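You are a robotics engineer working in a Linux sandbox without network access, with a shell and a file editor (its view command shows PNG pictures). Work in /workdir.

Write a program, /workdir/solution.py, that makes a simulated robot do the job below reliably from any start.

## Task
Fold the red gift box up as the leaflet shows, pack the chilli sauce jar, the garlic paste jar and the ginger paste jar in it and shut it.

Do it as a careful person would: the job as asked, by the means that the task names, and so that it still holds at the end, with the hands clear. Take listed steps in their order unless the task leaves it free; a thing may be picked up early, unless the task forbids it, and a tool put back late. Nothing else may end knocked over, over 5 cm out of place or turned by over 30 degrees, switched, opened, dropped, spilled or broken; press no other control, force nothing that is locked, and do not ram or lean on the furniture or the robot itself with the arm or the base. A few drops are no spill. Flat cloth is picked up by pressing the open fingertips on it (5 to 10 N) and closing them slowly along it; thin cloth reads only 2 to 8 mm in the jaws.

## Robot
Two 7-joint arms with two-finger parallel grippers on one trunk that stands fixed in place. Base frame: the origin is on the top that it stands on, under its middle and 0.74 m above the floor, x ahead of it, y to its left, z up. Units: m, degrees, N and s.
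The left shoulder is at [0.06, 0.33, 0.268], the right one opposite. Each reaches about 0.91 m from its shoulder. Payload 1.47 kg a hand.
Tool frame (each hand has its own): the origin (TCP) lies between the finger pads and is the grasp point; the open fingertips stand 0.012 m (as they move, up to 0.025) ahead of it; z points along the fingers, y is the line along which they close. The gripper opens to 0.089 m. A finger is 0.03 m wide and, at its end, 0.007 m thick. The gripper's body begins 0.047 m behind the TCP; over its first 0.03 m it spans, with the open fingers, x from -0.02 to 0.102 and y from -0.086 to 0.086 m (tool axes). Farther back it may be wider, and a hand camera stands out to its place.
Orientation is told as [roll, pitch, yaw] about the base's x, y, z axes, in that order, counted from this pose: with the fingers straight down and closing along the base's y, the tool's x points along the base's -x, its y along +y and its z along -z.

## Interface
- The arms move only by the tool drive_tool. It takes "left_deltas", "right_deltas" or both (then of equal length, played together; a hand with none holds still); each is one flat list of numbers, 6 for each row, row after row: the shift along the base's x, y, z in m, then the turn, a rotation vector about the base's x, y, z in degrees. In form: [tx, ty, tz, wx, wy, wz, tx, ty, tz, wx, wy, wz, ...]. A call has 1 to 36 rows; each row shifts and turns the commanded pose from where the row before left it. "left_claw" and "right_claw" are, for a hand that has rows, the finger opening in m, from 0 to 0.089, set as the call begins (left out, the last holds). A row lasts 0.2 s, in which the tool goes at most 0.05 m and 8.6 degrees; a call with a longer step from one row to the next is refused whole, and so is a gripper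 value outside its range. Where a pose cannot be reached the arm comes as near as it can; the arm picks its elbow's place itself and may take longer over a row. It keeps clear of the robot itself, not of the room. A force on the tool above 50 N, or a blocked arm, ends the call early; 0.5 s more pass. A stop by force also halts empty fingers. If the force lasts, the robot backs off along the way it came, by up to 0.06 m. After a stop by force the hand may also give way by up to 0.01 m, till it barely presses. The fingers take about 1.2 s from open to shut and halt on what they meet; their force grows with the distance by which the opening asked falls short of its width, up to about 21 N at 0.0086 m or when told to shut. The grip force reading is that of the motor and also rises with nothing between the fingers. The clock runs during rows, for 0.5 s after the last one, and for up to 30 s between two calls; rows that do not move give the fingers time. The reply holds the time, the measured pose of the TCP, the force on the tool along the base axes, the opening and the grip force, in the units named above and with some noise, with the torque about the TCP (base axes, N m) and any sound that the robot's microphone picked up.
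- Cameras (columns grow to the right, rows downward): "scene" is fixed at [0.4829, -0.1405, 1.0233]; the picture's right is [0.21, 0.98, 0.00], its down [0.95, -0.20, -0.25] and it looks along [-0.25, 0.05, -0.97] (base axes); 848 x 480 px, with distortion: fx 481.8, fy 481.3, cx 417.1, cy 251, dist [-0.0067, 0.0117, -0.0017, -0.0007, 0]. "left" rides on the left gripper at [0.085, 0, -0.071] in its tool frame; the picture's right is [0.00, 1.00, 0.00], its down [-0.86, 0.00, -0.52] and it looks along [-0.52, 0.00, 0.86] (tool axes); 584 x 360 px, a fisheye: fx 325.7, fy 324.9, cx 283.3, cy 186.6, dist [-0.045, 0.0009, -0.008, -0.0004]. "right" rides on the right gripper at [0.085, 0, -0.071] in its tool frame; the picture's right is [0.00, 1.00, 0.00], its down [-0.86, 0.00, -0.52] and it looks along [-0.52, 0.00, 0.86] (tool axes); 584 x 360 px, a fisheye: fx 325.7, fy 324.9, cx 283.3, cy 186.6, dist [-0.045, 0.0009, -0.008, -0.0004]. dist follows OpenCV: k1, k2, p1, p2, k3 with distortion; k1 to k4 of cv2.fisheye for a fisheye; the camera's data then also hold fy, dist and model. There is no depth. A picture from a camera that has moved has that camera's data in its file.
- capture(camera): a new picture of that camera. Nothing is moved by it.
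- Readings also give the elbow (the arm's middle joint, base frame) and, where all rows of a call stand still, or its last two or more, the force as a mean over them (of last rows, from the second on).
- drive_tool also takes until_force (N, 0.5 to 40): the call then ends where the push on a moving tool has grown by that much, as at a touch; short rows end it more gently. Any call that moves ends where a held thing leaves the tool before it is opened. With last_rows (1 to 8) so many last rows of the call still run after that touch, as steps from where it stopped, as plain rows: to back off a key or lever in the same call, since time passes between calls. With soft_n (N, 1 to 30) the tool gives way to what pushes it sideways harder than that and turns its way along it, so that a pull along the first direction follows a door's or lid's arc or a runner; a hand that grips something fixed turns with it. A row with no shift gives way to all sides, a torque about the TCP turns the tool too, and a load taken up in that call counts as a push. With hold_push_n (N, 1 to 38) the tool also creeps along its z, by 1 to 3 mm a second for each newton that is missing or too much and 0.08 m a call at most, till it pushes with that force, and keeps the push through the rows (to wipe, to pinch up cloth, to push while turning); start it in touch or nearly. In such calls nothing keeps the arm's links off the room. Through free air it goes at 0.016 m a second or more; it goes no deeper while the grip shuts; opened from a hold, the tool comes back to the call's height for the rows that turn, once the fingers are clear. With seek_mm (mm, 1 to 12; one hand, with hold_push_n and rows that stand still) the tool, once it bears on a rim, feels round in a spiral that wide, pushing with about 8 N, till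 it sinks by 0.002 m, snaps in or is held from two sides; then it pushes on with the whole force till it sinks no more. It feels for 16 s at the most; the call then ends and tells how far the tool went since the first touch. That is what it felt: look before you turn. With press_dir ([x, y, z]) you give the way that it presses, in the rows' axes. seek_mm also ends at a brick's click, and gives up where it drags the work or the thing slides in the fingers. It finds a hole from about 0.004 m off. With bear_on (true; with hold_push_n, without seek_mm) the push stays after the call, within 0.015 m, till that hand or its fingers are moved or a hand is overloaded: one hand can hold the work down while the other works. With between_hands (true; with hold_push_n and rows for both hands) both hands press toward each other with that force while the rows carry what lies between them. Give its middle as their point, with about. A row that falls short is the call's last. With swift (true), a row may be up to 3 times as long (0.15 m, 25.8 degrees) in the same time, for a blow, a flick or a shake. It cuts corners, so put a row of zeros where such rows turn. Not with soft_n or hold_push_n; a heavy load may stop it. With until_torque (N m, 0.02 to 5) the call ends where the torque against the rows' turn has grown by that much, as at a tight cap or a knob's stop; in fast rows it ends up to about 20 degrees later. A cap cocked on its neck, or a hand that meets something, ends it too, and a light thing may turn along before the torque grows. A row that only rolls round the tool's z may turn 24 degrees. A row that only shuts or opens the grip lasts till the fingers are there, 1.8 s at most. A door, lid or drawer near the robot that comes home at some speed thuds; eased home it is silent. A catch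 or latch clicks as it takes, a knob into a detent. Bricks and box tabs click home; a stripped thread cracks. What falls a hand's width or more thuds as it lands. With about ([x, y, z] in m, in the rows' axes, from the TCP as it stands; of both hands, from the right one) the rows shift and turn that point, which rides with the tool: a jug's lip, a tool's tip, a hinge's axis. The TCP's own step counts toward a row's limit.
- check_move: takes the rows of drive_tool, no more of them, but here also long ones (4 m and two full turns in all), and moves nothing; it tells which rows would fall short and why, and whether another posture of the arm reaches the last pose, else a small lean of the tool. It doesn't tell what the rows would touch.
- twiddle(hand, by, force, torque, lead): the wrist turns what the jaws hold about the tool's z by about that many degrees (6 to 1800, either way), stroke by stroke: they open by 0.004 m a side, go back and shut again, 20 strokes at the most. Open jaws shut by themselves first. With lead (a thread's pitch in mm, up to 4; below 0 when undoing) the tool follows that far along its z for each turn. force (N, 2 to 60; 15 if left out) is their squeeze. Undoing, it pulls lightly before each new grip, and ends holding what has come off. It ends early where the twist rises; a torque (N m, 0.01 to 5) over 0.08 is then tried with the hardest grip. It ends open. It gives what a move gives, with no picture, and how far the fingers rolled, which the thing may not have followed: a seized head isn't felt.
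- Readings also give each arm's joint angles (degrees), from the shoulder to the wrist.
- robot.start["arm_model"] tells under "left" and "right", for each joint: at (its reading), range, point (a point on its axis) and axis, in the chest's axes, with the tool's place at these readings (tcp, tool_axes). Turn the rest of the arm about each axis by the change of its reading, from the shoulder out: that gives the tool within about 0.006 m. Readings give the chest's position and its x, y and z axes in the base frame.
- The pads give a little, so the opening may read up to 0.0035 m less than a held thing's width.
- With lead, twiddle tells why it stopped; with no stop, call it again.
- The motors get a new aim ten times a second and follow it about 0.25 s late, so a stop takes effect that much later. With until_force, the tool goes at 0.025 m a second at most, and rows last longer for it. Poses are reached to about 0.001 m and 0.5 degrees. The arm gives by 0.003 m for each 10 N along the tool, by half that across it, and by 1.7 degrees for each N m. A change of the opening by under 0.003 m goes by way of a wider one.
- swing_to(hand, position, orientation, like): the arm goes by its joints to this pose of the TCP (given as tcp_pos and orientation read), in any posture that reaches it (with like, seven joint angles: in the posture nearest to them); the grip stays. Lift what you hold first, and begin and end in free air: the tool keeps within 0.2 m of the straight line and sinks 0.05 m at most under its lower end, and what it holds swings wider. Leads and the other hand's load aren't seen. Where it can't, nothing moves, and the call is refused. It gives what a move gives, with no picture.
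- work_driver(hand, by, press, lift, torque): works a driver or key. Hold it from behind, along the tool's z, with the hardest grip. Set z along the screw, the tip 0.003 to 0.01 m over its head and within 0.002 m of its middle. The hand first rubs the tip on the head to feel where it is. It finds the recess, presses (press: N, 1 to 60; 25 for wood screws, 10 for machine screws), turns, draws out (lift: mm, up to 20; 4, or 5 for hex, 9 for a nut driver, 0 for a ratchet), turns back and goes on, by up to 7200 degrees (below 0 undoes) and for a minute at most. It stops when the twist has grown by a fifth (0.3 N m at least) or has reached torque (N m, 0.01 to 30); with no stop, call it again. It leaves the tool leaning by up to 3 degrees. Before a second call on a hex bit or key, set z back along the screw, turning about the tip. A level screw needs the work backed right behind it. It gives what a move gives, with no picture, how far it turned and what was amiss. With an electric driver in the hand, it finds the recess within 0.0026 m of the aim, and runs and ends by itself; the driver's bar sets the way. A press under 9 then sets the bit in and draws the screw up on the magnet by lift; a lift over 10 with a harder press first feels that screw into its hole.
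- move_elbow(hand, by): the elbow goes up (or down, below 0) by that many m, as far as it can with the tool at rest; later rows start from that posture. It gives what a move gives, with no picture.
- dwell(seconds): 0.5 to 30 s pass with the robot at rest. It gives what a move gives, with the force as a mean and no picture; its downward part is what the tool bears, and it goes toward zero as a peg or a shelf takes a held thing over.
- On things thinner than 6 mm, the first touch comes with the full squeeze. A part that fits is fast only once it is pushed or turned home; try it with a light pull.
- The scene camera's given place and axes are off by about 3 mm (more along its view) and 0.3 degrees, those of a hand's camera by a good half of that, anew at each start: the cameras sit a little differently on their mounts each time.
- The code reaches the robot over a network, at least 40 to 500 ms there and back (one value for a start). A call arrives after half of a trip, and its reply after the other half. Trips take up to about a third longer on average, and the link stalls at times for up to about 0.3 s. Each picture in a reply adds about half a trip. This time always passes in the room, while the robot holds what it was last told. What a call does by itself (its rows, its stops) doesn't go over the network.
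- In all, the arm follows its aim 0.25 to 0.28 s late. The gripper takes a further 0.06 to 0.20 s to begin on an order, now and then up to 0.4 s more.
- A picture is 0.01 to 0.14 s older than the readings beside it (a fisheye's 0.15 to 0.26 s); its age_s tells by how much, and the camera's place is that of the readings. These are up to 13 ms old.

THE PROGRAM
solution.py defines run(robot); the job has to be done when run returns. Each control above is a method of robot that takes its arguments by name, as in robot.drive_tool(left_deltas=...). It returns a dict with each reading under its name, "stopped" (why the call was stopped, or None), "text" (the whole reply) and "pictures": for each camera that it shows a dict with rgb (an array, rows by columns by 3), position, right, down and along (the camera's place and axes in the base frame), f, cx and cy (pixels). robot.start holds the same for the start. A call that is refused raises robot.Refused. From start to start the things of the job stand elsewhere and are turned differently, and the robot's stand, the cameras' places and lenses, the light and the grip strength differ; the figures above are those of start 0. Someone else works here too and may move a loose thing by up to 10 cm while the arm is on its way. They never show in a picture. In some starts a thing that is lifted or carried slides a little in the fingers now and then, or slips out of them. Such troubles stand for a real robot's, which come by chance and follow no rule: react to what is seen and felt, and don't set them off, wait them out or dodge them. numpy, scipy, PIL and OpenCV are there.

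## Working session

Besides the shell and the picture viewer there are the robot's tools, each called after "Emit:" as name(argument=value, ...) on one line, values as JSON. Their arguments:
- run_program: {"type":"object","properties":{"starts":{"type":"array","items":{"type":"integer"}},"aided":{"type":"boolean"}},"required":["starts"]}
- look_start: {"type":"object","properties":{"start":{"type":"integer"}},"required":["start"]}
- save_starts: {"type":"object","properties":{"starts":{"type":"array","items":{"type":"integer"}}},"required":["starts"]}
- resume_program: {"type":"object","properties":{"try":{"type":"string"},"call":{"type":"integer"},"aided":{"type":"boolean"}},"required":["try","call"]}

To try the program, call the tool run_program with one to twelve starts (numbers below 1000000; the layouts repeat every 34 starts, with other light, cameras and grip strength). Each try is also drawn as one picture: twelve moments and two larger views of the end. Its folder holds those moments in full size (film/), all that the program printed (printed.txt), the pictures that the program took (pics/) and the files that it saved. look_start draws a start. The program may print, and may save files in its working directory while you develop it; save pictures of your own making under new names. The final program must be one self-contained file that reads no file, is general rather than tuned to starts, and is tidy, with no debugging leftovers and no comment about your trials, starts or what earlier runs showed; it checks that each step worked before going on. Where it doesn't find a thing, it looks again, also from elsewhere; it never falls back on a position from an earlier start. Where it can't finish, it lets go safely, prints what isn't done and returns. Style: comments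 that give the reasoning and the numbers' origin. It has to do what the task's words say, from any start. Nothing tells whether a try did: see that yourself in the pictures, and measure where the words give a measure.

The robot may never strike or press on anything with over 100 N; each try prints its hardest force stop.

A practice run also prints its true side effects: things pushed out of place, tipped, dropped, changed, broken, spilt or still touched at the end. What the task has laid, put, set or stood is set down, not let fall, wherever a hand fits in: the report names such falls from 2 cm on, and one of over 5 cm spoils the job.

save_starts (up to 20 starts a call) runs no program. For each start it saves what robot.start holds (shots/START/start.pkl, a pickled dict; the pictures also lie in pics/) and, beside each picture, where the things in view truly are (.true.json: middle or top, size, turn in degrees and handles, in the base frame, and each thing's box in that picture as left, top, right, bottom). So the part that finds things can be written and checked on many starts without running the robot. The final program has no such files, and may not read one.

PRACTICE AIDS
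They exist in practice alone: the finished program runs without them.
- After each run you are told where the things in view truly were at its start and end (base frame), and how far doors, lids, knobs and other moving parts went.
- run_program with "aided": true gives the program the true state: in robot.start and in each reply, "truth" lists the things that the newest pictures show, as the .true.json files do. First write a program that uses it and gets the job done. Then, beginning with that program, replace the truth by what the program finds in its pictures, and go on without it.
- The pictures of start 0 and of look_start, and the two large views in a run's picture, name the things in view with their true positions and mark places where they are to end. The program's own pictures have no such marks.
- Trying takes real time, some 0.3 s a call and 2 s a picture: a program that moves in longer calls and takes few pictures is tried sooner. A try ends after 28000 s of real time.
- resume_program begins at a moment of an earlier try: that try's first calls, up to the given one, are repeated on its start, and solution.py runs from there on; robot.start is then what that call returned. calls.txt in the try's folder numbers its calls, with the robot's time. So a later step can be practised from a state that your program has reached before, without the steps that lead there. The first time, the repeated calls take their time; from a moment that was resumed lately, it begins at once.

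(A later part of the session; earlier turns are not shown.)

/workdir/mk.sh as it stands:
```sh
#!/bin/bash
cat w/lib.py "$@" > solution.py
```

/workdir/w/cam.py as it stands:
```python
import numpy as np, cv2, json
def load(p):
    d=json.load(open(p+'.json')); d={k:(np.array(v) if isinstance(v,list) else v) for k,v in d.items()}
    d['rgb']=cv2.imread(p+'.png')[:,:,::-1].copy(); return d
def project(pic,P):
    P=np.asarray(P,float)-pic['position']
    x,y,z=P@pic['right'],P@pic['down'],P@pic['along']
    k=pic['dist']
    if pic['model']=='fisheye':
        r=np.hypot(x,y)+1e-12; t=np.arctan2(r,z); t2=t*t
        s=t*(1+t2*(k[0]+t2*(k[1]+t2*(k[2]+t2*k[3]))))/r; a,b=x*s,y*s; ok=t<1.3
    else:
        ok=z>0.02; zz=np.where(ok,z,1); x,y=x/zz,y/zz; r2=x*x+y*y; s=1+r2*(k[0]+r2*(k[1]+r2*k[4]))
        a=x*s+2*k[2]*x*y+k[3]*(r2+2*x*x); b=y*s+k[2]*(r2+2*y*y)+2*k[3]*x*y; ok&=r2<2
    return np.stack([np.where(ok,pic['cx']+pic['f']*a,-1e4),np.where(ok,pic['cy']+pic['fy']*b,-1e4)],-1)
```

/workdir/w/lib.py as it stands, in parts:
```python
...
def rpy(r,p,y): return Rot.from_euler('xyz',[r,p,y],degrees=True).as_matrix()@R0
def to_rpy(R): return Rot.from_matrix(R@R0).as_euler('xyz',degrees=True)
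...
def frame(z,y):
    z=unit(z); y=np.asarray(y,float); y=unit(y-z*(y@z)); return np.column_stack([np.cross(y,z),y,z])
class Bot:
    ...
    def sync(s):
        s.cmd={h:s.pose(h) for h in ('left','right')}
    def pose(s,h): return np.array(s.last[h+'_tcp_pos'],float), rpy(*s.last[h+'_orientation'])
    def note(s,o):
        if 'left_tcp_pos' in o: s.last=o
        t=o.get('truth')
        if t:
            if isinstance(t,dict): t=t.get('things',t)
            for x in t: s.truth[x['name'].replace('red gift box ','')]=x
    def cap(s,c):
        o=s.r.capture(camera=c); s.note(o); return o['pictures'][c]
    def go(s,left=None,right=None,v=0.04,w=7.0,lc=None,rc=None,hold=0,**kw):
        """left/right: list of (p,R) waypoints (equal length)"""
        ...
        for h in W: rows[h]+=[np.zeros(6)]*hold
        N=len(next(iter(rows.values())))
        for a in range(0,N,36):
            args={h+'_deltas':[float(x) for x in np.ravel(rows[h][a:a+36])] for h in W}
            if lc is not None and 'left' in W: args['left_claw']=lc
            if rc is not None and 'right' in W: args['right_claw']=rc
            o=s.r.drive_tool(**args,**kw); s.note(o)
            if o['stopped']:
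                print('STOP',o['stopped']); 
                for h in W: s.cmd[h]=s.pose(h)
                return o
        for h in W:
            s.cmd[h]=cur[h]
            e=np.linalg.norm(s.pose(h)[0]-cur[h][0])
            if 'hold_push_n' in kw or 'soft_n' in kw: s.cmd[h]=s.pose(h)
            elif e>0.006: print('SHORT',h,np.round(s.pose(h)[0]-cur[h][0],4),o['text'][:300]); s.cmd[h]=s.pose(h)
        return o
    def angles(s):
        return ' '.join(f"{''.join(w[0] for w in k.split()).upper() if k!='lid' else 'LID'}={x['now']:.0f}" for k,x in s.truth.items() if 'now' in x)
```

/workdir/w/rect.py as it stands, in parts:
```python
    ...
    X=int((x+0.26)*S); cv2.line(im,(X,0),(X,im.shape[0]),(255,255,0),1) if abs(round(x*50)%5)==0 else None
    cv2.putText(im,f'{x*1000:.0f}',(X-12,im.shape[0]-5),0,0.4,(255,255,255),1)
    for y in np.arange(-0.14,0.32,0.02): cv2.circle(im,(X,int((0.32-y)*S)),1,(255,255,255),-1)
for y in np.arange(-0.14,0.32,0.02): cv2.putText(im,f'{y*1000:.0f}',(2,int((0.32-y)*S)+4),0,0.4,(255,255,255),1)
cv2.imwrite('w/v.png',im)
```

```bash
cd /workdir
cat > w/e2.py <<'E'
def run(robot):
    b=Bot(robot)
    o=robot.swing_to(hand='left',position=[0.40,0.15,0.25],orientation=[0,0,90],like=[30,0,0,110,0,70,-60]); b.note(o); b.sync()
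    print(b.last['left_joint angles'])
    Rr=frame([0,np.sin(np.radians(59)),-np.cos(np.radians(59))],[-1,0,0])
    print(to_rpy(Rr),Rr@[-0.52,0,0.86])
    o=robot.swing_to(hand='right',position=[0.42,-0.12,0.25],orientation=[float(x) for x in to_rpy(Rr)],like=[0,0,0,110,0,70,-60]); b.note(o); b.sync()
    print(b.last['right_joint angles'],b.last['right_elbow'])
    for yaw in (90,180):
        for c in (0.089,0.0):
            b.go(left=([0.42,0.10,0.25],rpy(0,0,yaw)),lc=c,hold=8)
            b.cap('right'); print('POSE',b.last['left_tcp_pos'],b.last['left_orientation'],b.last['left_width'])
    for yaw in (180,270):
        for c in (0.0,0.089):
            b.go(left=([0.42,-0.04,0.335],rpy(0,0,yaw)),lc=c,hold=8)
            b.cap('right'); print('POSE',b.last['left_tcp_pos'],b.last['left_orientation'],b.last['left_width'])
E
./mk.sh w/e2.py
```

```text
(no output)
```

Emit:
run_program(starts=[0])

```text
start 0: the program ran to its end; ended at 38 s after 18 calls; force stops 0; side effects: none; picture: runs/005_start0/film.png
truly, at the start (base frame, m): red gift box middle [0.251, -0.059, 0.002], turned 88.0 degrees; chilli sauce jar middle [0.097, 0.223, 0.02], turned 16.0 degrees; red gift box inside top [0.247, -0.058, 0.003], turned 88.0 degrees; garlic paste jar middle [0.31, 0.214, 0.02], turned 159.0 degrees; ginger paste jar middle [0.27, -0.418, 0.02], turned 119.0 degrees; red gift box right front ear middle [0.344, 0.058, 0.002], turned to -0.0 degrees (shut 90.0, open 0.0); red gift box left front ear middle [0.334, -0.182, 0.002], turned to -0.0 degrees (shut 90.0, open 0.0); red gift box right inner wall middle [0.26, 0.143, 0.002], turned to 0.0 degrees (shut 90.0, open 0.0); red gift box left inner wall middle [0.242, -0.261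, 0.002], turned to 0.0 degrees (shut 90.0, open 0.0); red gift box left wall top middle [0.244, -0.225, 0.002], turned to 0.0 degrees (shut 90.0, open 0.0); red gift box right wall top middle [0.258, 0.108, 0.002], turned to 0.0 degrees (shut 90.0, open 0.0); red gift box left outer wall middle [0.245, -0.189, 0.002], turned to -0.0 degrees (shut 90.0, open 0.0); red gift box right outer wall middle [0.257, 0.072, 0.002], turned to -0.0 degrees (shut 90.0, open 0.0); red gift box front wall middle [0.34, -0.062, 0.002], turned to 0.0 degrees (shut 90.0, open 0.0); red gift box left back ear middle [0.158, -0.175, 0.002], turned to 0.0 degrees (shut 90.0, open 0.0); red gift box right back ear middle [0.169, 0.065, 0.002], turned to 0.0 degrees (shut 90.0, open 0.0)
truly, at the end (base frame, m): red gift box middle [0.251, -0.059, 0.002], turned 88.0 degrees; chilli sauce jar middle [0.097, 0.223, 0.02], turned 16.0 degrees; red gift box inside top [0.247, -0.058, 0.003], turned 88.0 degrees; garlic paste jar middle [0.31, 0.214, 0.02], turned 159.0 degrees; ginger paste jar middle [0.27, -0.418, 0.02], turned 119.0 degrees; red gift box front wall middle [0.34, -0.062, 0.002], turned to 0.0 degrees (shut 90.0, open 0.0); red gift box left front ear middle [0.334, -0.182, 0.002], turned to -0.0 degrees (shut 90.0, open 0.0); red gift box left outer wall middle [0.245, -0.189, 0.002], turned to -0.0 degrees (shut 90.0, open 0.0); red gift box right front ear middle [0.344, 0.058, 0.002], turned to -0.0 degrees (shut 90.0, open 0.0); red gift box left wall top middle [0.244, -0.225, 0.002], turned to 0.0 degrees (shut 90.0, open 0.0); red gift box left inner wall middle [0.242, -0.261, 0.002], turned to 0.0 degrees (shut 90.0, open 0.0); red gift box right outer wall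 middle [0.257, 0.072, 0.002], turned to -0.0 degrees (shut 90.0, open 0.0); red gift box back wall middle [0.162, -0.055, 0.002], turned to -0.0 degrees (shut 90.0, open 0.0); red gift box left back ear middle [0.158, -0.175, 0.002], turned to 0.0 degrees (shut 90.0, open 0.0); red gift box right wall top middle [0.258, 0.108, 0.002], turned to 0.0 degrees (shut 90.0, open 0.0); red gift box right inner wall middle [0.26, 0.143, 0.002], turned to 0.0 degrees (shut 90.0, open 0.0)
truly, parts that move: red gift box right front ear turns from 90 (shut) to 0 (open) degrees: -0 at the start, -0 to -0 on the way, -0 at the end; red gift box left front ear turns from 90 (shut) to 0 (open) degrees: -0 at the start, -0 to -0 on the way, -0 at the end; red gift box right inner wall turns from 90 (shut) to 0 (open) degrees: 0 at the start, 0 to 0 on the way, 0 at the end; red gift box left inner wall turns from 90 (shut) to 0 (open) degrees: 0 at the start, 0 to 0 on the way, 0 at the end; red gift box left wall top turns from 90 (shut) to 0 (open) degrees: 0 at the start, 0 to 0 on the way, 0 at the end; red gift box right wall top turns from 90 (shut) to 0 (open) degrees: 0 at the start, 0 to 0 on the way, 0 at the end; red gift box left outer wall turns from 90 (shut) to 0 (open) degrees: -0 at the start, -0 to -0 on the way, -0 at the end; red gift box right outer wall turns from 90 (shut) to 0 (open) degrees: -0 at the start, -0 to -0 on the way, -0 at the end
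[34.4, -17.1, -5.9, 130.8, -1.9, 66.4, -60.6]
[  0. -59.  90.] [0.         1.00498368 0.00279425]
[-44.4, -19.4, 43.4, 141.5, 74.5, 81.3, 53.3] [0.0401, -0.26, 0.56]
POSE [0.4198, 0.099, 0.2496] [0.0, 0.0, 89.9] 0.0888
POSE [0.4198, 0.099, 0.2495] [0.0, 0.0, 89.9] 0.0001
POSE [0.4194, 0.0995, 0.2498] [0.0, -0.1, 179.9] 0.0893
POSE [0.4194, 0.0995, 0.2497] [0.0, -0.1, 179.9] 0.0
POSE [0.4196, -0.0399, 0.3336] [0.0, 0.0, 180.0] 0.0
POSE [0.4196, -0.0399, 0.3335] [0.0, 0.0, 180.0] 0.0886
POSE [0.4191, -0.0401, 0.3346] [0.0, 0.0, -90.2] 0.0
POSE [0.4191, -0.0401, 0.3345] [0.0, 0.0, -90.2] 0.0887
```

```bash
cd /workdir; cat > w/rect3.py <<'E'
import sys,glob,re; sys.path.insert(0,'w')
from cam import *; from lib import rpy
p='runs/005_start0/'
f=sorted(glob.glob(p+'pics/*_right.png'))[1:]
poses=[eval('('+re.sub(r'\] ','],',l[5:])+')') for l in open(p+'printed.txt') if l.startswith('POSE')]
def rect(i,ax,S,a0,a1,b0,b1,off=0):
    pic=load(f[i][:-4]); t=np.array(poses[i][0]); R=rpy(*poses[i][1])
    A,B=np.meshgrid(np.arange(a0,a1,1/S),np.arange(b0,b1,1/S))
    P=t+A[...,None]*R[:,ax]+B[...,None]*R[:,2]+np.array([0,-off,0]); m=project(pic,P).astype(np.float32)
    im=cv2.remap(pic['rgb'][:,:,::-1],m[...,0],m[...,1],cv2.INTER_CUBIC)
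    im=(255*(im/255.)**0.65).astype(np.uint8)
    st=0.02 if S<3000 else 0.01
    for x in np.arange(a0,a1,st):
        cv2.putText(im,f'{x*1000:.0f}',(int((x-a0)*S)-8,im.shape[0]-4),0,0.33,(0,255,255),1)
        for y in np.arange(b0,b1,st): cv2.circle(im,(int((x-a0)*S),int((y-b0)*S)),1,(0,255,255),-1)
    for y in np.arange(b0,b1,st): cv2.putText(im,f'{y*1000:.0f}',(2,int((y-b0)*S)+3),0,0.33,(0,255,255),1)
    return im
top=[rect(0,1,1600,-0.12,0.12,-0.26,0.04),rect(1,1,1600,-0.12,0.12,-0.26,0.04),rect(2,0,1600,-0.12,0.12,-0.26,0.04),rect(3,0,1600,-0.12,0.12,-0.26,0.04)]
bot=[rect(7,1,3200,-0.06,0.06,-0.08,0.04,0.013),rect(6,1,3200,-0.06,0.06,-0.08,0.04,0.013),rect(5,0,3200,-0.06,0.06,-0.08,0.04,0.048),rect(4,0,3200,-0.06,0.06,-0.08,0.04,0.004)]
cv2.imwrite('w/v.png',np.vstack([np.hstack(top),np.hstack(bot)]))
E
python3 w/rect3.py
```

```text
(no output)
```

View /workdir/w/v.png

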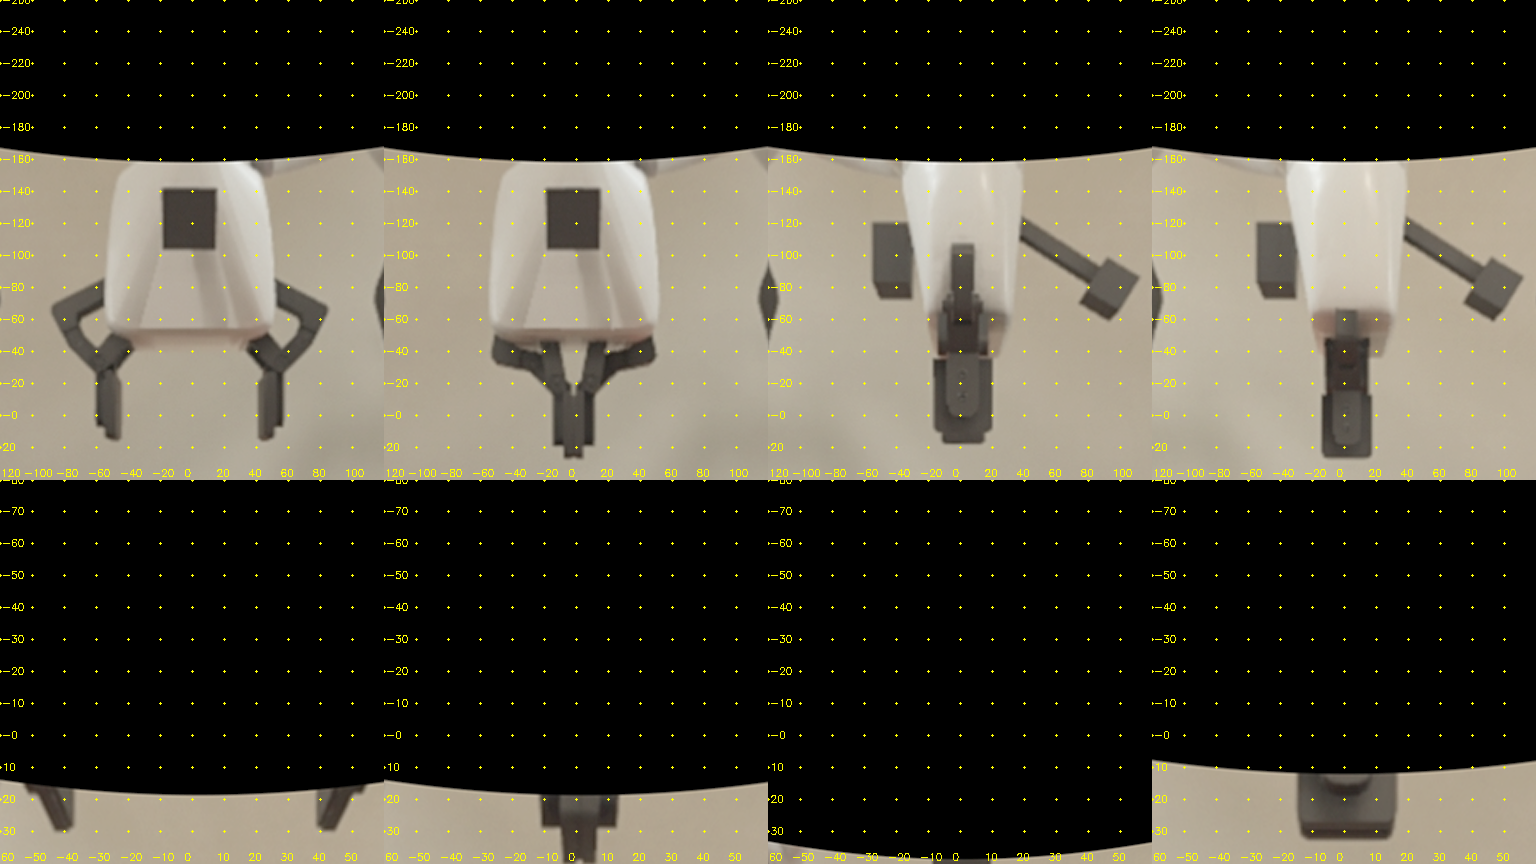

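```bash
cd /workdir
cat >> w/lib.py <<'E'
    def swing(s,h,p,R,like):
        o=s.r.swing_to(hand=h,position=[float(x) for x in p],orientation=[float(x) for x in to_rpy(R)],like=like); s.note(o); s.sync(); return o
    def F(s,h): return np.array(s.last[h+'_wrist_force'])
    def box(s):
        """box frame from truth"""
        t=s.truth; c=np.array(t['red gift box']['centre'],float); c[2]=0
        loc={'left outer wall':(-.0983,0),'right outer wall':(.0983,0),'front wall':(0,-.0565),'back wall':(0,.0565)}
        a=np.radians(t['red gift box']['yaw'])
        for k in ('front wall',):
            if k in t:
                ax=t[k]['axis']; a2=np.arctan2(-ax[1],-ax[0])
                if np.cos(a-a2)<0: a+=np.pi
        u=np.array([np.cos(a),np.sin(a),0]); s.B=np.column_stack([u,np.cross([0,0,1],u),[0,0,1]]); s.c=c
        return c,np.degrees(a)
    def P(s,u,v,z): return s.c+s.B@np.array([u,v,z])/1000
    def D(s,u,v,z): return s.B@np.array([u,v,z],float)
    def tip(s,p,R,d=0.025): return (np.asarray(p)-R[:,2]*d,R)
    def loc(s,h,d=0.025):
        p,R=s.pose(h); return np.round(s.B.T@(p+R[:,2]*d-s.c)*1000,1)
    def log(s,tag,cam=None):
        if cam: s.cap(cam)
        print(tag,'| L',s.loc('left'),np.round(s.B.T@s.F('left'),1),'R',s.loc('right'),np.round(s.B.T@s.F('right'),1),'|',s.truth['red gift box']['centre'],s.truth['red gift box']['yaw'],s.truth['red gift box']['tilt'],' '.join(a for a in s.angles().split() if not a.endswith(('=0','=-0'))))
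np.set_printoptions(precision=4,suppress=True,linewidth=200)
E
cat > w/e3.py <<'E'
def run(robot):
    b=Bot(robot); b.box()
    b.swing('left',[0.36,0.15,0.2],rpy(0,0,0),[30,0,0,110,0,70,-140])
    b.swing('right',[0.38,-0.25,0.2],rpy(0,0,-180),[10,0,0,110,0,70,10])
    Rl=rpy(0,0,0)
    b.go(left=b.tip(b.P(40,0,20),Rl),lc=0.0,hold=2)
    b.go(left=b.tip(b.P(40,0,-3),Rl),until_force=6); b.log('touch')
    b.go(left=b.tip(b.P(40,0,0),Rl),hold=2); b.log('press')
    b.go(left=b.tip(b.P(40,-30,0),Rl),v=0.005,hold=2); b.log('slid','left')
    b.go(left=b.tip(b.P(40,0,0),Rl),v=0.005,hold=2); b.log('slid back','left')
    b.go(left=b.tip(b.P(40,0,20),Rl)); b.cap('left'); b.box()
    Rl=frame(b.D(-0.35,-0.2,-1),b.D(1,0,0))
    b.go(left=b.tip(b.P(50,0,20),Rl))
    b.go(left=b.tip(b.P(50,0,-3),Rl),until_force=12); b.log('pin')
    Rr=frame([0,0,-1],b.D(-1,0,0))   # camera outward
    print(to_rpy(Rr))
    b.go(right=b.tip(b.P(-50,-145,30),Rr),rc=0.0,hold=2)
    b.go(right=b.tip(b.P(-50,-145,0.7),Rr),v=0.01,hold=2); b.log('down')
    b.go(right=b.tip(b.P(-50,-130,0.7),Rr),until_force=3); b.log('edge')
    l=b.loc('right'); L=65
    v0=l[1]+L
    def at(t,back=0): t=np.radians(t); return b.tip(b.P(-50,v0-L*np.cos(t)-back,0.7+L*np.sin(t)),Rr)
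    for t in (5,10,20,30,45):
        b.go(right=[at(x) for x in np.linspace(t-4,t,3)],hold=2); b.log(f'arc{t}','right')
    b.go(right=at(45,30),hold=2); b.log('rel','right')
    robot.dwell(seconds=10); b.log('rel+10','right')
E
./mk.sh w/e3.py
```

```text
(no output)
```

Emit:
run_program(starts=[0], aided=true)

```text
start 0: the program ran to its end; ended at 45 s after 30 calls; force stops 0; side effects: gift is still touched; picture: runs/006_start0/film.png
truly, at the start (base frame, m): red gift box middle [0.251, -0.059, 0.002], turned 88.0 degrees; chilli sauce jar middle [0.097, 0.223, 0.02], turned 16.0 degrees; red gift box inside top [0.247, -0.058, 0.003], turned 88.0 degrees; garlic paste jar middle [0.31, 0.214, 0.02], turned 159.0 degrees; ginger paste jar middle [0.27, -0.418, 0.02], turned 119.0 degrees; red gift box right front ear middle [0.344, 0.058, 0.002], turned to -0.0 degrees (shut 90.0, open 0.0); red gift box left front ear middle [0.334, -0.182, 0.002], turned to -0.0 degrees (shut 90.0, open 0.0); red gift box right inner wall middle [0.26, 0.143, 0.002], turned to 0.0 degrees (shut 90.0, open 0.0); red gift box left inner wall middle [0.242, -0.261, 0.002], turned to 0.0 degrees (shut 90.0, open 0.0); red gift box left wall top middle [0.244, -0.225, 0.002], turned to 0.0 degrees (shut 90.0, open 0.0); red gift box right wall top middle [0.258, 0.108, 0.002], turned to 0.0 degrees (shut 90.0, open 0.0); red gift box left outer wall middle [0.245, -0.189, 0.002], turned to -0.0 degrees (shut 90.0, open 0.0); red gift box right outer wall middle [0.257, 0.072, 0.002], turned to -0.0 degrees (shut 90.0, open 0.0); red gift box front wall middle [0.34, -0.062, 0.002], turned to 0.0 degrees (shut 90.0, open 0.0); red gift box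 left back ear middle [0.158, -0.175, 0.002], turned to 0.0 degrees (shut 90.0, open 0.0); red gift box right back ear middle [0.169, 0.065, 0.002], turned to 0.0 degrees (shut 90.0, open 0.0)
truly, at the end (base frame, m): red gift box middle [0.249, -0.062, 0.002], turned 86.0 degrees; chilli sauce jar middle [0.097, 0.223, 0.02], turned 16.0 degrees; red gift box inside top [0.245, -0.062, 0.003], turned 86.0 degrees; garlic paste jar middle [0.31, 0.214, 0.02], turned 159.0 degrees; ginger paste jar middle [0.27, -0.418, 0.02], turned 119.0 degrees; red gift box right outer wall middle [0.257, 0.069, 0.002], turned to 0.0 degrees (shut 90.0, open 0.0); red gift box front wall middle [0.337, -0.068, 0.002], turned to 0.0 degrees (shut 90.0, open 0.0); red gift box right back ear middle [0.169, 0.063, 0.002], turned to 0.0 degrees (shut 90.0, open 0.0); red gift box back wall middle [0.16, -0.056, 0.002], turned to -0.0 degrees (shut 90.0, open 0.0); red gift box right wall top middle [0.26, 0.105, 0.002], turned to 0.0 degrees (shut 90.0, open 0.0); red gift box right front ear middle [0.344, 0.052, 0.002], turned to 0.0 degrees (shut 90.0, open 0.0); red gift box left front ear middle [0.329, -0.187, 0.002], turned to 0.0 degrees (shut 90.0, open 0.0); red gift box right inner wall middle [0.262, 0.14, 0.002], turned to -0.0 degrees (shut 90.0, open 0.0); red gift box right lid wing middle [0.08, 0.06, 0.002], turned to 0.1 degrees (shut 90.0, open 0.0); red gift box lid middle [0.073, -0.051, 0.002], turned to 0.0 degrees (shut 90.0, open 0.0); red gift box left outer wall middle [0.24, -0.193, 0.002], turned to -0.0 degrees (shut 90.0, open 0.0)
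truly, parts that move: red gift box right front ear turns from 90 (shut) to 0 (open) degrees: -0 at the start, -0 to -0 on the way, 0 at the end; red gift box left front ear turns from 90 (shut) to 0 (open) degrees: -0 at the start, -0 to -0 on the way, 0 at the end; red gift box right inner wall turns from 90 (shut) to 0 (open) degrees: 0 at the start, 0 to 0 on the way, -0 at the end; red gift box left inner wall turns from 90 (shut) to 0 (open) degrees: 0 at the start, 0 to 0 on the way, 0 at the end; red gift box left wall top turns from 90 (shut) to 0 (open) degrees: 0 at the start, 0 to 0 on the way, 0 at the end; red gift box right wall top turns from 90 (shut) to 0 (open) degrees: 0 at the start, 0 to 0 on the way, 0 at the end; red gift box left outer wall turns from 90 (shut) to 0 (open) degrees: -0 at the start, -0 to -0 on the way, -0 at the end; red gift box right outer wall turns from 90 (shut) to 0 (open) degrees: -0 at the start, -0 to -0 on the way, 0 at the end
STOP stopped in row 1 (left hand): the force on the tool changed by as much as was asked; the commanded pose now lies on the row's line, as far along as the tool got
touch | L [39.2  0.4  2.3] [ 0.  -0.5  0.7] R [-186.  -135.8  174.9] [0.3 0.2 0.1] | [0.251, -0.059, 0.002] 88.0 0 
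press | L [39.1  0.4  2.2] [0.1 1.8 3.7] R [-186.  -135.8  174.9] [-0.3 -0.8  0.2] | [0.251, -0.059, 0.002] 88.0 0 
slid | L [ 40.7 -30.4   2.3] [0.  4.7 8.9] R [-186.  -135.8  174.9] [-0.2 -0.2 -0.7] | [0.268, -0.06, 0.002] 87.0 0 
slid back | L [40.6 -3.6  2.3] [ 2.1 -2.4  9.5] R [-186.  -135.8  174.9] [ 0.2  0.8 -0.4] | [0.252, -0.062, 0.002] 88.0 0 
STOP stopped in row 1 (left hand): the force on the tool changed by as much as was asked; the commanded pose now lies on the row's line, as far along as the tool got
pin | L [50.6  0.6  6. ] [0.7 1.  2.6] R [-183.2 -134.7  174.9] [ 0.7  0.7 -0.6] | [0.252, -0.063, 0.002] 88.0 0 
[  0.   0. 178.]
down | L [51.5  0.2  6.3] [0.5 0.1 2.6] R [ -49.9 -144.7    0.6] [-0.8  0.8 -0.4] | [0.252, -0.062, 0.002] 88.0 0 
STOP stopped in row 1 (right hand): the force on the tool changed by as much as was asked; the commanded pose now lies on the row's line, as far along as the tool got
edge | L [51.3  0.9  6.6] [0.3 0.4 0.8] R [ -50.3 -134.1    1.6] [ 0.4  0.6 -0.2] | [0.249, -0.062, 0.002] 86.0 0 
arc5 | L [51.2  0.9  6.6] [0.4 0.1 0.6] R [ -48.9 -133.8    5.7] [-0.4  0.7  0.4] | [0.249, -0.062, 0.002] 86.0 0 
arc10 | L [51.2  0.9  6.6] [-0.6 -0.1  0.7] R [ -49.  -133.4   11.8] [-0.7  0.1 -0.2] | [0.249, -0.062, 0.002] 86.0 0 
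arc20 | L [51.2  0.8  6.6] [ 0.8 -0.5  0.5] R [ -49.5 -129.5   22.2] [-0.6  0.9  0.2] | [0.249, -0.062, 0.002] 86.0 0 
arc30 | L [51.2  0.8  6.6] [-0.1  0.2  0.7] R [ -49.5 -124.7   32.8] [ 0.  -0.2  0.1] | [0.249, -0.062, 0.002] 86.0 0 
arc45 | L [51.1  0.9  6.6] [-0.2 -0.4  0.8] R [ -49.  -114.6   45.8] [-0.3  0.4  0. ] | [0.249, -0.062, 0.002] 86.0 0 
rel | L [51.2  0.9  6.6] [-0.1 -0.4  1.3] R [ -49.8 -145.5   46.4] [-1.1  0.2  0.9] | [0.249, -0.062, 0.002] 86.0 0 
rel+10 | L [51.2  0.9  6.6] [-0.1 -0.4  1.3] R [ -49.8 -145.5   46.4] [-1.1  0.2  0.9] | [0.249, -0.062, 0.002] 86.0 0
```

```bash
cd /workdir; sed -i "s/print('STOP',o\['stopped'\]); /(None if 'as much as was asked' in o['stopped'] else print('STOP',o['stopped']))/" w/lib.py
cat > w/e3.py <<'E'
def run(robot):
    b=Bot(robot); b.box()
    b.swing('left',[0.36,0.15,0.2],rpy(0,0,0),[30,0,0,110,0,70,-140])
    b.swing('right',[0.38,-0.25,0.2],rpy(0,0,-180),[10,0,0,110,0,70,10])
    Rl=frame(b.D(-0.35,-0.2,-1),b.D(1,0,0))
    b.go(left=b.tip(b.P(50,0,20),Rl),lc=0.0)
    b.go(left=b.tip(b.P(50,0,-3),Rl),until_force=4); b.log('touch')
    o=b.go(left=(None,None),hold=6,hold_push_n=25,bear_on=True,press_dir=[0,0,-1]); b.log('pin'); print(o['text'].split('\n')[0], o['text'].split('\n')[-1])
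    Rr=frame([0,0,-1],b.D(-1,0,0))   # camera outward
    b.go(right=b.tip(b.P(-50,-145,30),Rr),rc=0.0,hold=2)
    b.go(right=b.tip(b.P(-50,-145,0.7),Rr),v=0.01,hold=2); b.log('down')
    b.go(right=b.tip(b.P(-50,-130,0.7),Rr),until_force=3); b.log('edge')
    pd=[float(x) for x in b.D(0,1,0)]
    b.go(right=(None,None),hold=5,hold_push_n=5,press_dir=pd); b.log('push','right')
    for i in range(4):
        p,R=b.cmd['right']
        b.go(right=(p+[0,0,0.006],None),v=0.001,hold_push_n=5,press_dir=pd); b.log('up','right')
    def at(t,back=0): t=np.radians(t); return b.tip(b.P(-50,-56.5-16-65*np.cos(t)-back,0.7+65*np.sin(t)),Rr)
    b.go(right=[at(x) for x in (30,40,45)],hold=2); b.log('45','right')
    b.go(right=at(45,30),hold=2); b.log('rel','right')
    robot.dwell(seconds=10); b.log('rel+10','right')
E
./mk.sh w/e3.py
```

```text
(no output)
```

Emit:
run_program(starts=[0], aided=true)

```text
start 0: the program ran to its end; ended at 38 s after 24 calls; force stops 0; side effects: none; picture: runs/007_start0/film.png
truly, at the start (base frame, m): red gift box middle [0.251, -0.059, 0.002], turned 88.0 degrees; chilli sauce jar middle [0.097, 0.223, 0.02], turned 16.0 degrees; red gift box inside top [0.247, -0.058, 0.003], turned 88.0 degrees; garlic paste jar middle [0.31, 0.214, 0.02], turned 159.0 degrees; ginger paste jar middle [0.27, -0.418, 0.02], turned 119.0 degrees; red gift box right front ear middle [0.344, 0.058, 0.002], turned to -0.0 degrees (shut 90.0, open 0.0); red gift box left front ear middle [0.334, -0.182, 0.002], turned to -0.0 degrees (shut 90.0, open 0.0); red gift box right inner wall middle [0.26, 0.143, 0.002], turned to 0.0 degrees (shut 90.0, open 0.0); red gift box left inner wall middle [0.242, -0.261, 0.002], turned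 to 0.0 degrees (shut 90.0, open 0.0); red gift box left wall top middle [0.244, -0.225, 0.002], turned to 0.0 degrees (shut 90.0, open 0.0); red gift box right wall top middle [0.258, 0.108, 0.002], turned to 0.0 degrees (shut 90.0, open 0.0); red gift box left outer wall middle [0.245, -0.189, 0.002], turned to -0.0 degrees (shut 90.0, open 0.0); red gift box right outer wall middle [0.257, 0.072, 0.002], turned to -0.0 degrees (shut 90.0, open 0.0); red gift box front wall middle [0.34, -0.062, 0.002], turned to 0.0 degrees (shut 90.0, open 0.0); red gift box left back ear middle [0.158, -0.175, 0.002], turned to 0.0 degrees (shut 90.0, open 0.0); red gift box right back ear middle [0.169, 0.065, 0.002], turned to 0.0 degrees (shut 90.0, open 0.0)
truly, at the end (base frame, m): red gift box middle [0.23, -0.057, 0.002], turned 86.0 degrees; chilli sauce jar middle [0.097, 0.223, 0.02], turned 16.0 degrees; red gift box inside top [0.226, -0.056, 0.003], turned 86.0 degrees; garlic paste jar middle [0.31, 0.214, 0.02], turned 159.0 degrees; ginger paste jar middle [0.27, -0.418, 0.02], turned 119.0 degrees; red gift box front wall middle [0.318, -0.063, 0.002], turned to -0.0 degrees (shut 90.0, open 0.0); red gift box left front ear middle [0.308, -0.183, 0.002], turned to 0.0 degrees (shut 90.0, open 0.0); red gift box right front ear middle [0.326, 0.057, 0.002], turned to 0.0 degrees (shut 90.0, open 0.0); red gift box right inner wall middle [0.244, 0.145, 0.002], turned to -0.0 degrees (shut 90.0, open 0.0); red gift box right wall top middle [0.242, 0.11, 0.002], turned to -0.0 degrees (shut 90.0, open 0.0); red gift box right outer wall middle [0.239, 0.074, 0.002], turned to 0.0 degrees (shut 90.0, open 0.0); red gift box left outer wall middle [0.22, -0.187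, 0.002], turned to 0.0 degrees (shut 90.0, open 0.0); red gift box left wall top middle [0.218, -0.223, 0.002], turned to -0.0 degrees (shut 90.0, open 0.0); red gift box left inner wall middle [0.215, -0.258, 0.002], turned to -0.0 degrees (shut 90.0, open 0.0); red gift box right back ear middle [0.151, 0.069, 0.002], turned to 0.0 degrees (shut 90.0, open 0.0); red gift box back wall middle [0.141, -0.05, 0.002], turned to 0.0 degrees (shut 90.0, open 0.0)
truly, parts that move: red gift box right front ear turns from 90 (shut) to 0 (open) degrees: -0 at the start, -0 to -0 on the way, 0 at the end; red gift box left front ear turns from 90 (shut) to 0 (open) degrees: -0 at the start, -0 to -0 on the way, 0 at the end; red gift box right inner wall turns from 90 (shut) to 0 (open) degrees: 0 at the start, 0 to 0 on the way, -0 at the end; red gift box left inner wall turns from 90 (shut) to 0 (open) degrees: 0 at the start, 0 to 0 on the way, -0 at the end; red gift box left wall top turns from 90 (shut) to 0 (open) degrees: 0 at the start, 0 to 0 on the way, -0 at the end; red gift box right wall top turns from 90 (shut) to 0 (open) degrees: 0 at the start, 0 to 0 on the way, -0 at the end; red gift box left outer wall turns from 90 (shut) to 0 (open) degrees: -0 at the start, -0 to -0 on the way, 0 at the end; red gift box right outer wall turns from 90 (shut) to 0 (open) degrees: -0 at the start, -0 to -0 on the way, 0 at the end
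STOP stopped in row 1 (left hand): the arm was blocked; the commanded pose is now the measured one
STOP stopped in row 1 (left hand): the arm was blocked; the commanded pose is now the measured one
touch | L [ 217.8 -105.3  172.1] [ 0.5  0.3 -0.1] R [-185.7 -135.6  175.1] [ 0.2 -0.1  0.3] | [0.251, -0.059, 0.002] 88.0 0 
pin | L [ 217.1 -104.9  130.5] [ 0.2 -0.2 -0.7] R [-185.8 -135.6  175.1] [ 0.3 -0.2 -0.4] | [0.251, -0.059, 0.002] 88.0 0 
time_s: 9.2 stops so far: 2
down | L [ 217.4 -104.9  115.5] [-0.2 -0.9 -0.8] R [ -50.5 -145.5    0.4] [ 0.4  0.3 -0.3] | [0.251, -0.059, 0.002] 88.0 0 
edge | L [ 217.4 -104.9  115.5] [-0.1 -0.5 -0.6] R [ -50.6 -130.6    0.4] [ 0.4 -0.3  0.1] | [0.246, -0.058, 0.002] 87.0 0 
push | L [ 217.4 -104.9  115.5] [-0.3  0.3 -0.2] R [ -50.1 -118.4    0.4] [-0.3 -0.3 -0.1] | [0.234, -0.057, 0.002] 86.0 0 
up | L [ 217.4 -104.9  115.5] [-0.4  0.2  0.3] R [ -50.2 -106.2    6.2] [-0.4  0.4  0.5] | [0.23, -0.057, 0.002] 86.0 0 
up | L [ 217.4 -104.9  115.5] [-0.3 -0.4  0. ] R [-50.2 -93.8  12.1] [-0.2  0.8  0.3] | [0.23, -0.057, 0.002] 86.0 0 
up | L [ 217.4 -104.9  115.5] [-1.1 -0.2 -0.3] R [-50.8 -80.6  18. ] [-0.1 -0.6 -0.4] | [0.23, -0.057, 0.002] 86.0 0 
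up | L [ 217.5 -104.9  115.5] [-0.4  0.1 -1.3] R [-51.1 -68.1  24.4] [-0.7  0.1  0.4] | [0.23, -0.057, 0.002] 86.0 0 
45 | L [ 217.4 -105.1  115.5] [-0.   0.4  0.4] R [ -49.1 -119.    46.3] [ 0.5  0.5 -0.9] | [0.23, -0.057, 0.002] 86.0 0 
rel | L [ 217.4 -105.1  115.5] [-0.4  0.7  0.4] R [ -47.8 -149.1   46. ] [ 0.4 -0.3 -0.1] | [0.23, -0.057, 0.002] 86.0 0 
rel+10 | L [ 217.4 -105.1  115.5] [-0.4  0.7  0.4] R [ -47.8 -149.1   46. ] [ 0.4 -0.3 -0.1] | [0.23, -0.057, 0.002] 86.0 0
```

```bash
cd /workdir; cat > w/e4.py <<'E'
def run(robot):
    b=Bot(robot); b.box()
    print(b.swing('left',[0.36,0.15,0.2],rpy(0,0,0),[30,0,0,110,0,70,-140])['text'][:900])
    b.swing('right',[0.38,-0.25,0.2],rpy(0,0,-180),[10,0,0,110,0,70,10])
    Rl=frame(b.D(-0.35,-0.2,-1),b.D(1,0,0)); print(to_rpy(Rl))
    p,R=b.tip(b.P(50,0,20),Rl); d=np.r_[p-b.cmd['left'][0],Rot.from_matrix(R@b.cmd['left'][1].T).as_rotvec(degrees=True)]
    print(robot.check_move(left_deltas=[float(x) for x in d/8]*8))
    print(b.go(left=b.tip(b.P(50,0,20),Rl),lc=0.0)['text'])
E
./mk.sh w/e4.py
```

```text
(no output)
```

Emit:
run_program(starts=[0], aided=true)

```text
start 0: the program ran to its end; ended at 6 s after 4 calls; force stops 0; side effects: none; picture: runs/008_start0/film.png
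truly, at the start (base frame, m): red gift box middle [0.251, -0.059, 0.002], turned 88.0 degrees; chilli sauce jar middle [0.097, 0.223, 0.02], turned 16.0 degrees; red gift box inside top [0.247, -0.058, 0.003], turned 88.0 degrees; garlic paste jar middle [0.31, 0.214, 0.02], turned 159.0 degrees; ginger paste jar middle [0.27, -0.418, 0.02], turned 119.0 degrees; red gift box right front ear middle [0.344, 0.058, 0.002], turned to -0.0 degrees (shut 90.0, open 0.0); red gift box left front ear middle [0.334, -0.182, 0.002], turned to -0.0 degrees (shut 90.0, open 0.0); red gift box right inner wall middle [0.26, 0.143, 0.002], turned to 0.0 degrees (shut 90.0, open 0.0); red gift box left inner wall middle [0.242, -0.261, 0.002], turned to 0.0 degrees (shut 90.0, open 0.0); red gift box left wall top middle [0.244, -0.225, 0.002], turned to 0.0 degrees (shut 90.0, open 0.0); red gift box right wall top middle [0.258, 0.108, 0.002], turned to 0.0 degrees (shut 90.0, open 0.0); red gift box left outer wall middle [0.245, -0.189, 0.002], turned to -0.0 degrees (shut 90.0, open 0.0); red gift box right outer wall middle [0.257, 0.072, 0.002], turned to -0.0 degrees (shut 90.0, open 0.0); red gift box front wall middle [0.34, -0.062, 0.002], turned to 0.0 degrees (shut 90.0, open 0.0); red gift box left back ear middle [0.158, -0.175, 0.002], turned to 0.0 degrees (shut 90.0, open 0.0); red gift box right back ear middle [0.169, 0.065, 0.002], turned to 0.0 degrees (shut 90.0, open 0.0)
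truly, at the end (base frame, m): red gift box middle [0.251, -0.059, 0.002], turned 88.0 degrees; chilli sauce jar middle [0.097, 0.223, 0.02], turned 16.0 degrees; red gift box inside top [0.247, -0.058, 0.003], turned 88.0 degrees; garlic paste jar middle [0.31, 0.214, 0.02], turned 159.0 degrees; ginger paste jar middle [0.27, -0.418, 0.02], turned 119.0 degrees; red gift box left front ear middle [0.334, -0.182, 0.002], turned to -0.0 degrees (shut 90.0, open 0.0); red gift box right front ear middle [0.344, 0.058, 0.002], turned to -0.0 degrees (shut 90.0, open 0.0); red gift box right inner wall middle [0.26, 0.143, 0.002], turned to 0.0 degrees (shut 90.0, open 0.0); red gift box right wall top middle [0.258, 0.108, 0.002], turned to 0.0 degrees (shut 90.0, open 0.0); red gift box right outer wall middle [0.257, 0.072, 0.002], turned to -0.0 degrees (shut 90.0, open 0.0); red gift box left inner wall middle [0.242, -0.261, 0.002], turned to 0.0 degrees (shut 90.0, open 0.0); red gift box left wall top middle [0.244, -0.225, 0.002], turned to 0.0 degrees (shut 90.0, open 0.0); red gift box left outer wall middle [0.245, -0.189, 0.002], turned to -0.0 degrees (shut 90.0, open 0.0); red gift box front wall middle [0.34, -0.062, 0.002], turned to 0.0 degrees (shut 90.0, open 0.0); red gift box right back ear middle [0.169, 0.065, 0.002], turned to 0.0 degrees (shut 90.0, open 0.0); red gift box left back ear middle [0.158, -0.175, 0.002], turned to 0.0 degrees (shut 90.0, open 0.0)
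truly, parts that move: red gift box right front ear turns from 90 (shut) to 0 (open) degrees: -0 at the start, -0 to -0 on the way, -0 at the end; red gift box left front ear turns from 90 (shut) to 0 (open) degrees: -0 at the start, -0 to -0 on the way, -0 at the end; red gift box right inner wall turns from 90 (shut) to 0 (open) degrees: 0 at the start, 0 to 0 on the way, 0 at the end; red gift box left inner wall turns from 90 (shut) to 0 (open) degrees: 0 at the start, 0 to 0 on the way, 0 at the end; red gift box left wall top turns from 90 (shut) to 0 (open) degrees: 0 at the start, 0 to 0 on the way, 0 at the end; red gift box right wall top turns from 90 (shut) to 0 (open) degrees: 0 at the start, 0 to 0 on the way, 0 at the end; red gift box left outer wall turns from 90 (shut) to 0 (open) degrees: -0 at the start, -0 to -0 on the way, -0 at the end; red gift box right outer wall turns from 90 (shut) to 0 (open) degrees: -0 at the start, -0 to -0 on the way, -0 at the end
l', 'centre': [0.257, 0.072, 0.002], 'moves': 'turns', 'axis': [1.0, -0.04, 0.0], 'pivot': [0.255, 0.04, 0.002], 'now': -0.0, 'shut_open': [90.0, 0.0]}, {'name': 'red gift box left inner wall', 'centre': [0.242, -0.261, 0.002], 'handles': [[0.241, -0.285, 0.002]], 'moves': 'turns', 'axis': [-1.0, 0.04, 0.0], 'pivot': [0.244, -0.229, 0.002], 'now': 0.0, 'shut_open': [90.0, 0.0]}, {'name': 'red gift box left wall top', 'centre': [0.244, -0.225, 0.002], 'moves': 'turns', 'axis': [-1.0, 0.04, 0.0], 'pivot': [0.244, -0.222, 0.002], 'now': 0.0, 'shut_open': [90.0, 0.0]}, {'name': 'red gift box left outer wall', 'centre': [0.245, -0.189, 0.002], 'moves': 'turns', 'axis': [-1.0, 0.04, 0.0], 'pivot': [0.247, -0.157, 0.002], 'now': -0.0, 'shut_open': [90.0, 0.0]}, {'name': 'red gift box front wall', 'centre':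 [0.34, -0.062, 0.002], 'moves': 'turns', 'axis': [-0.04, -1.0, 0.0], 'pivot': [0.308, -0.061, 0.002], 'now': 0.0, 'shut_open': [90.0, 0.0]}, {'name': 'red gift box right back ear', 'centre': [0.169, 0.065, 0.002], 'handles': [[0.173, 0.084, 0.002]], 'moves': 'turns', 'axis': [1.0, -0.04, 0.0], 'pivot': [0.166, 0.04, 0.002], 'now': 0.0, 'shut_open': [90.0, 0.0]}, {'name': 'red gift box left back ear', 'centre': [0.158, -0.175, 0.002], 'handles': [[0.161, -0.194, 0.002]], 'moves': 'turns', 'axis': [-1.0, 0.04, 0.0], 'pivot': [0.157, -0.15, 0.002], 'now': 0.0, 'shut_open': [90.0, 0.0]}], 'pictures': {}}
STOP stopped in row 1 (left hand): the arm was blocked (forearm on something outside); the commanded pose is now the measured one
time_s: 6.4
left_tcp_pos: [0.3611, 0.1515, 0.1994]
left_orientation: [0.2, -0.1, 0.2]
left_wrist_force: [0.5, 0.2, 0.3]
left_ft_torque: [0.0, 0.02, -0.01]
left_width: 0.0888
left_grip_force: 0.0
left_joint angles: [85.5, -33.5, -49.1, 141.6, -27.7, 64.7, -125.5]
left_elbow: [0.089, 0.4656, 0.5316]
right_tcp_pos: [0.3801, -0.2494, 0.2001]
right_orientation: [0.1, -0.1, -179.8]
right_wrist_force: [-0.1, -0.3, -0.3]
right_ft_torque: [0.01, 0.01, 0.0]
right_width: 0.0887
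right_grip_force: 0.1
right_joint angles: [-24.4, -31.5, 35.1, 145.5, 19.7, 62.7, -3.0]
right_elbow: [-0.032, -0.2547, 0.5387]
left joints allow a turn about the tool's z of: [80.0, -330.0]
the left forearm leant on something, up to 40 N
chest position: [-0.0, 0.0, 0.2679]
chest axes: [[1.0, 0.0, 0.0], [0.0, 1.0, 0.0], [0.0, 0.0, 1.0]]
stops so far: 1
stopped in row 1 (left hand): the arm was blocked (forearm on something outside); the commanded pose is now the measured one
```

```bash
cd /workdir
cat > w/e3.py <<'E'
def run(robot):
    b=Bot(robot); b.box()
    b.swing('left',[0.36,0.1,0.2],rpy(0,0,180),[30,0,0,110,0,70,30])
    b.swing('right',[0.38,-0.25,0.2],rpy(0,0,-180),[10,0,0,110,0,70,10])
    Rl=frame(b.D(-0.35,0,-1),b.D(-1,0,0))
    b.go(left=b.tip(b.P(50,0,20),Rl),lc=0.0)
    b.go(left=b.tip(b.P(50,0,-3),Rl),until_force=4); b.log('touch')
    o=b.go(left=(None,None),hold=6,hold_push_n=25,bear_on=True,press_dir=[0,0,-1]); b.log('pin'); print(o['left_joint angles'],o['text'].split('\n')[-1])
    Rr=frame([0,0,-1],b.D(-1,0,0))   # camera outward
    b.go(right=b.tip(b.P(-50,-145,30),Rr),rc=0.0,hold=2)
    b.go(right=b.tip(b.P(-50,-145,0.7),Rr),v=0.01,hold=2); b.log('down')
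    b.go(right=b.tip(b.P(-50,-130,0.7),Rr),until_force=3); b.log('edge')
    pd=[float(x) for x in b.D(0,1,0)]
    b.go(right=(None,None),hold=5,hold_push_n=5,press_dir=pd); b.log('push','right')
    for i in range(4):
        p,R=b.cmd['right']
        b.go(right=(p+[0,0,0.004],None),v=0.002,hold_push_n=5,press_dir=pd); b.log('up','right')
    def at(t,back=0): t=np.radians(t); return b.tip(b.P(-50,-56.5-16-65*np.cos(t)-back,0.7+65*np.sin(t)),Rr)
    b.go(right=[at(x) for x in (45,)],hold=2); b.log('45','right')
    b.go(right=at(45,30),hold=2); b.log('rel','right')
    robot.dwell(seconds=10); b.log('rel+10','right')
E
./mk.sh w/e3.py
```

```text
(no output)
```

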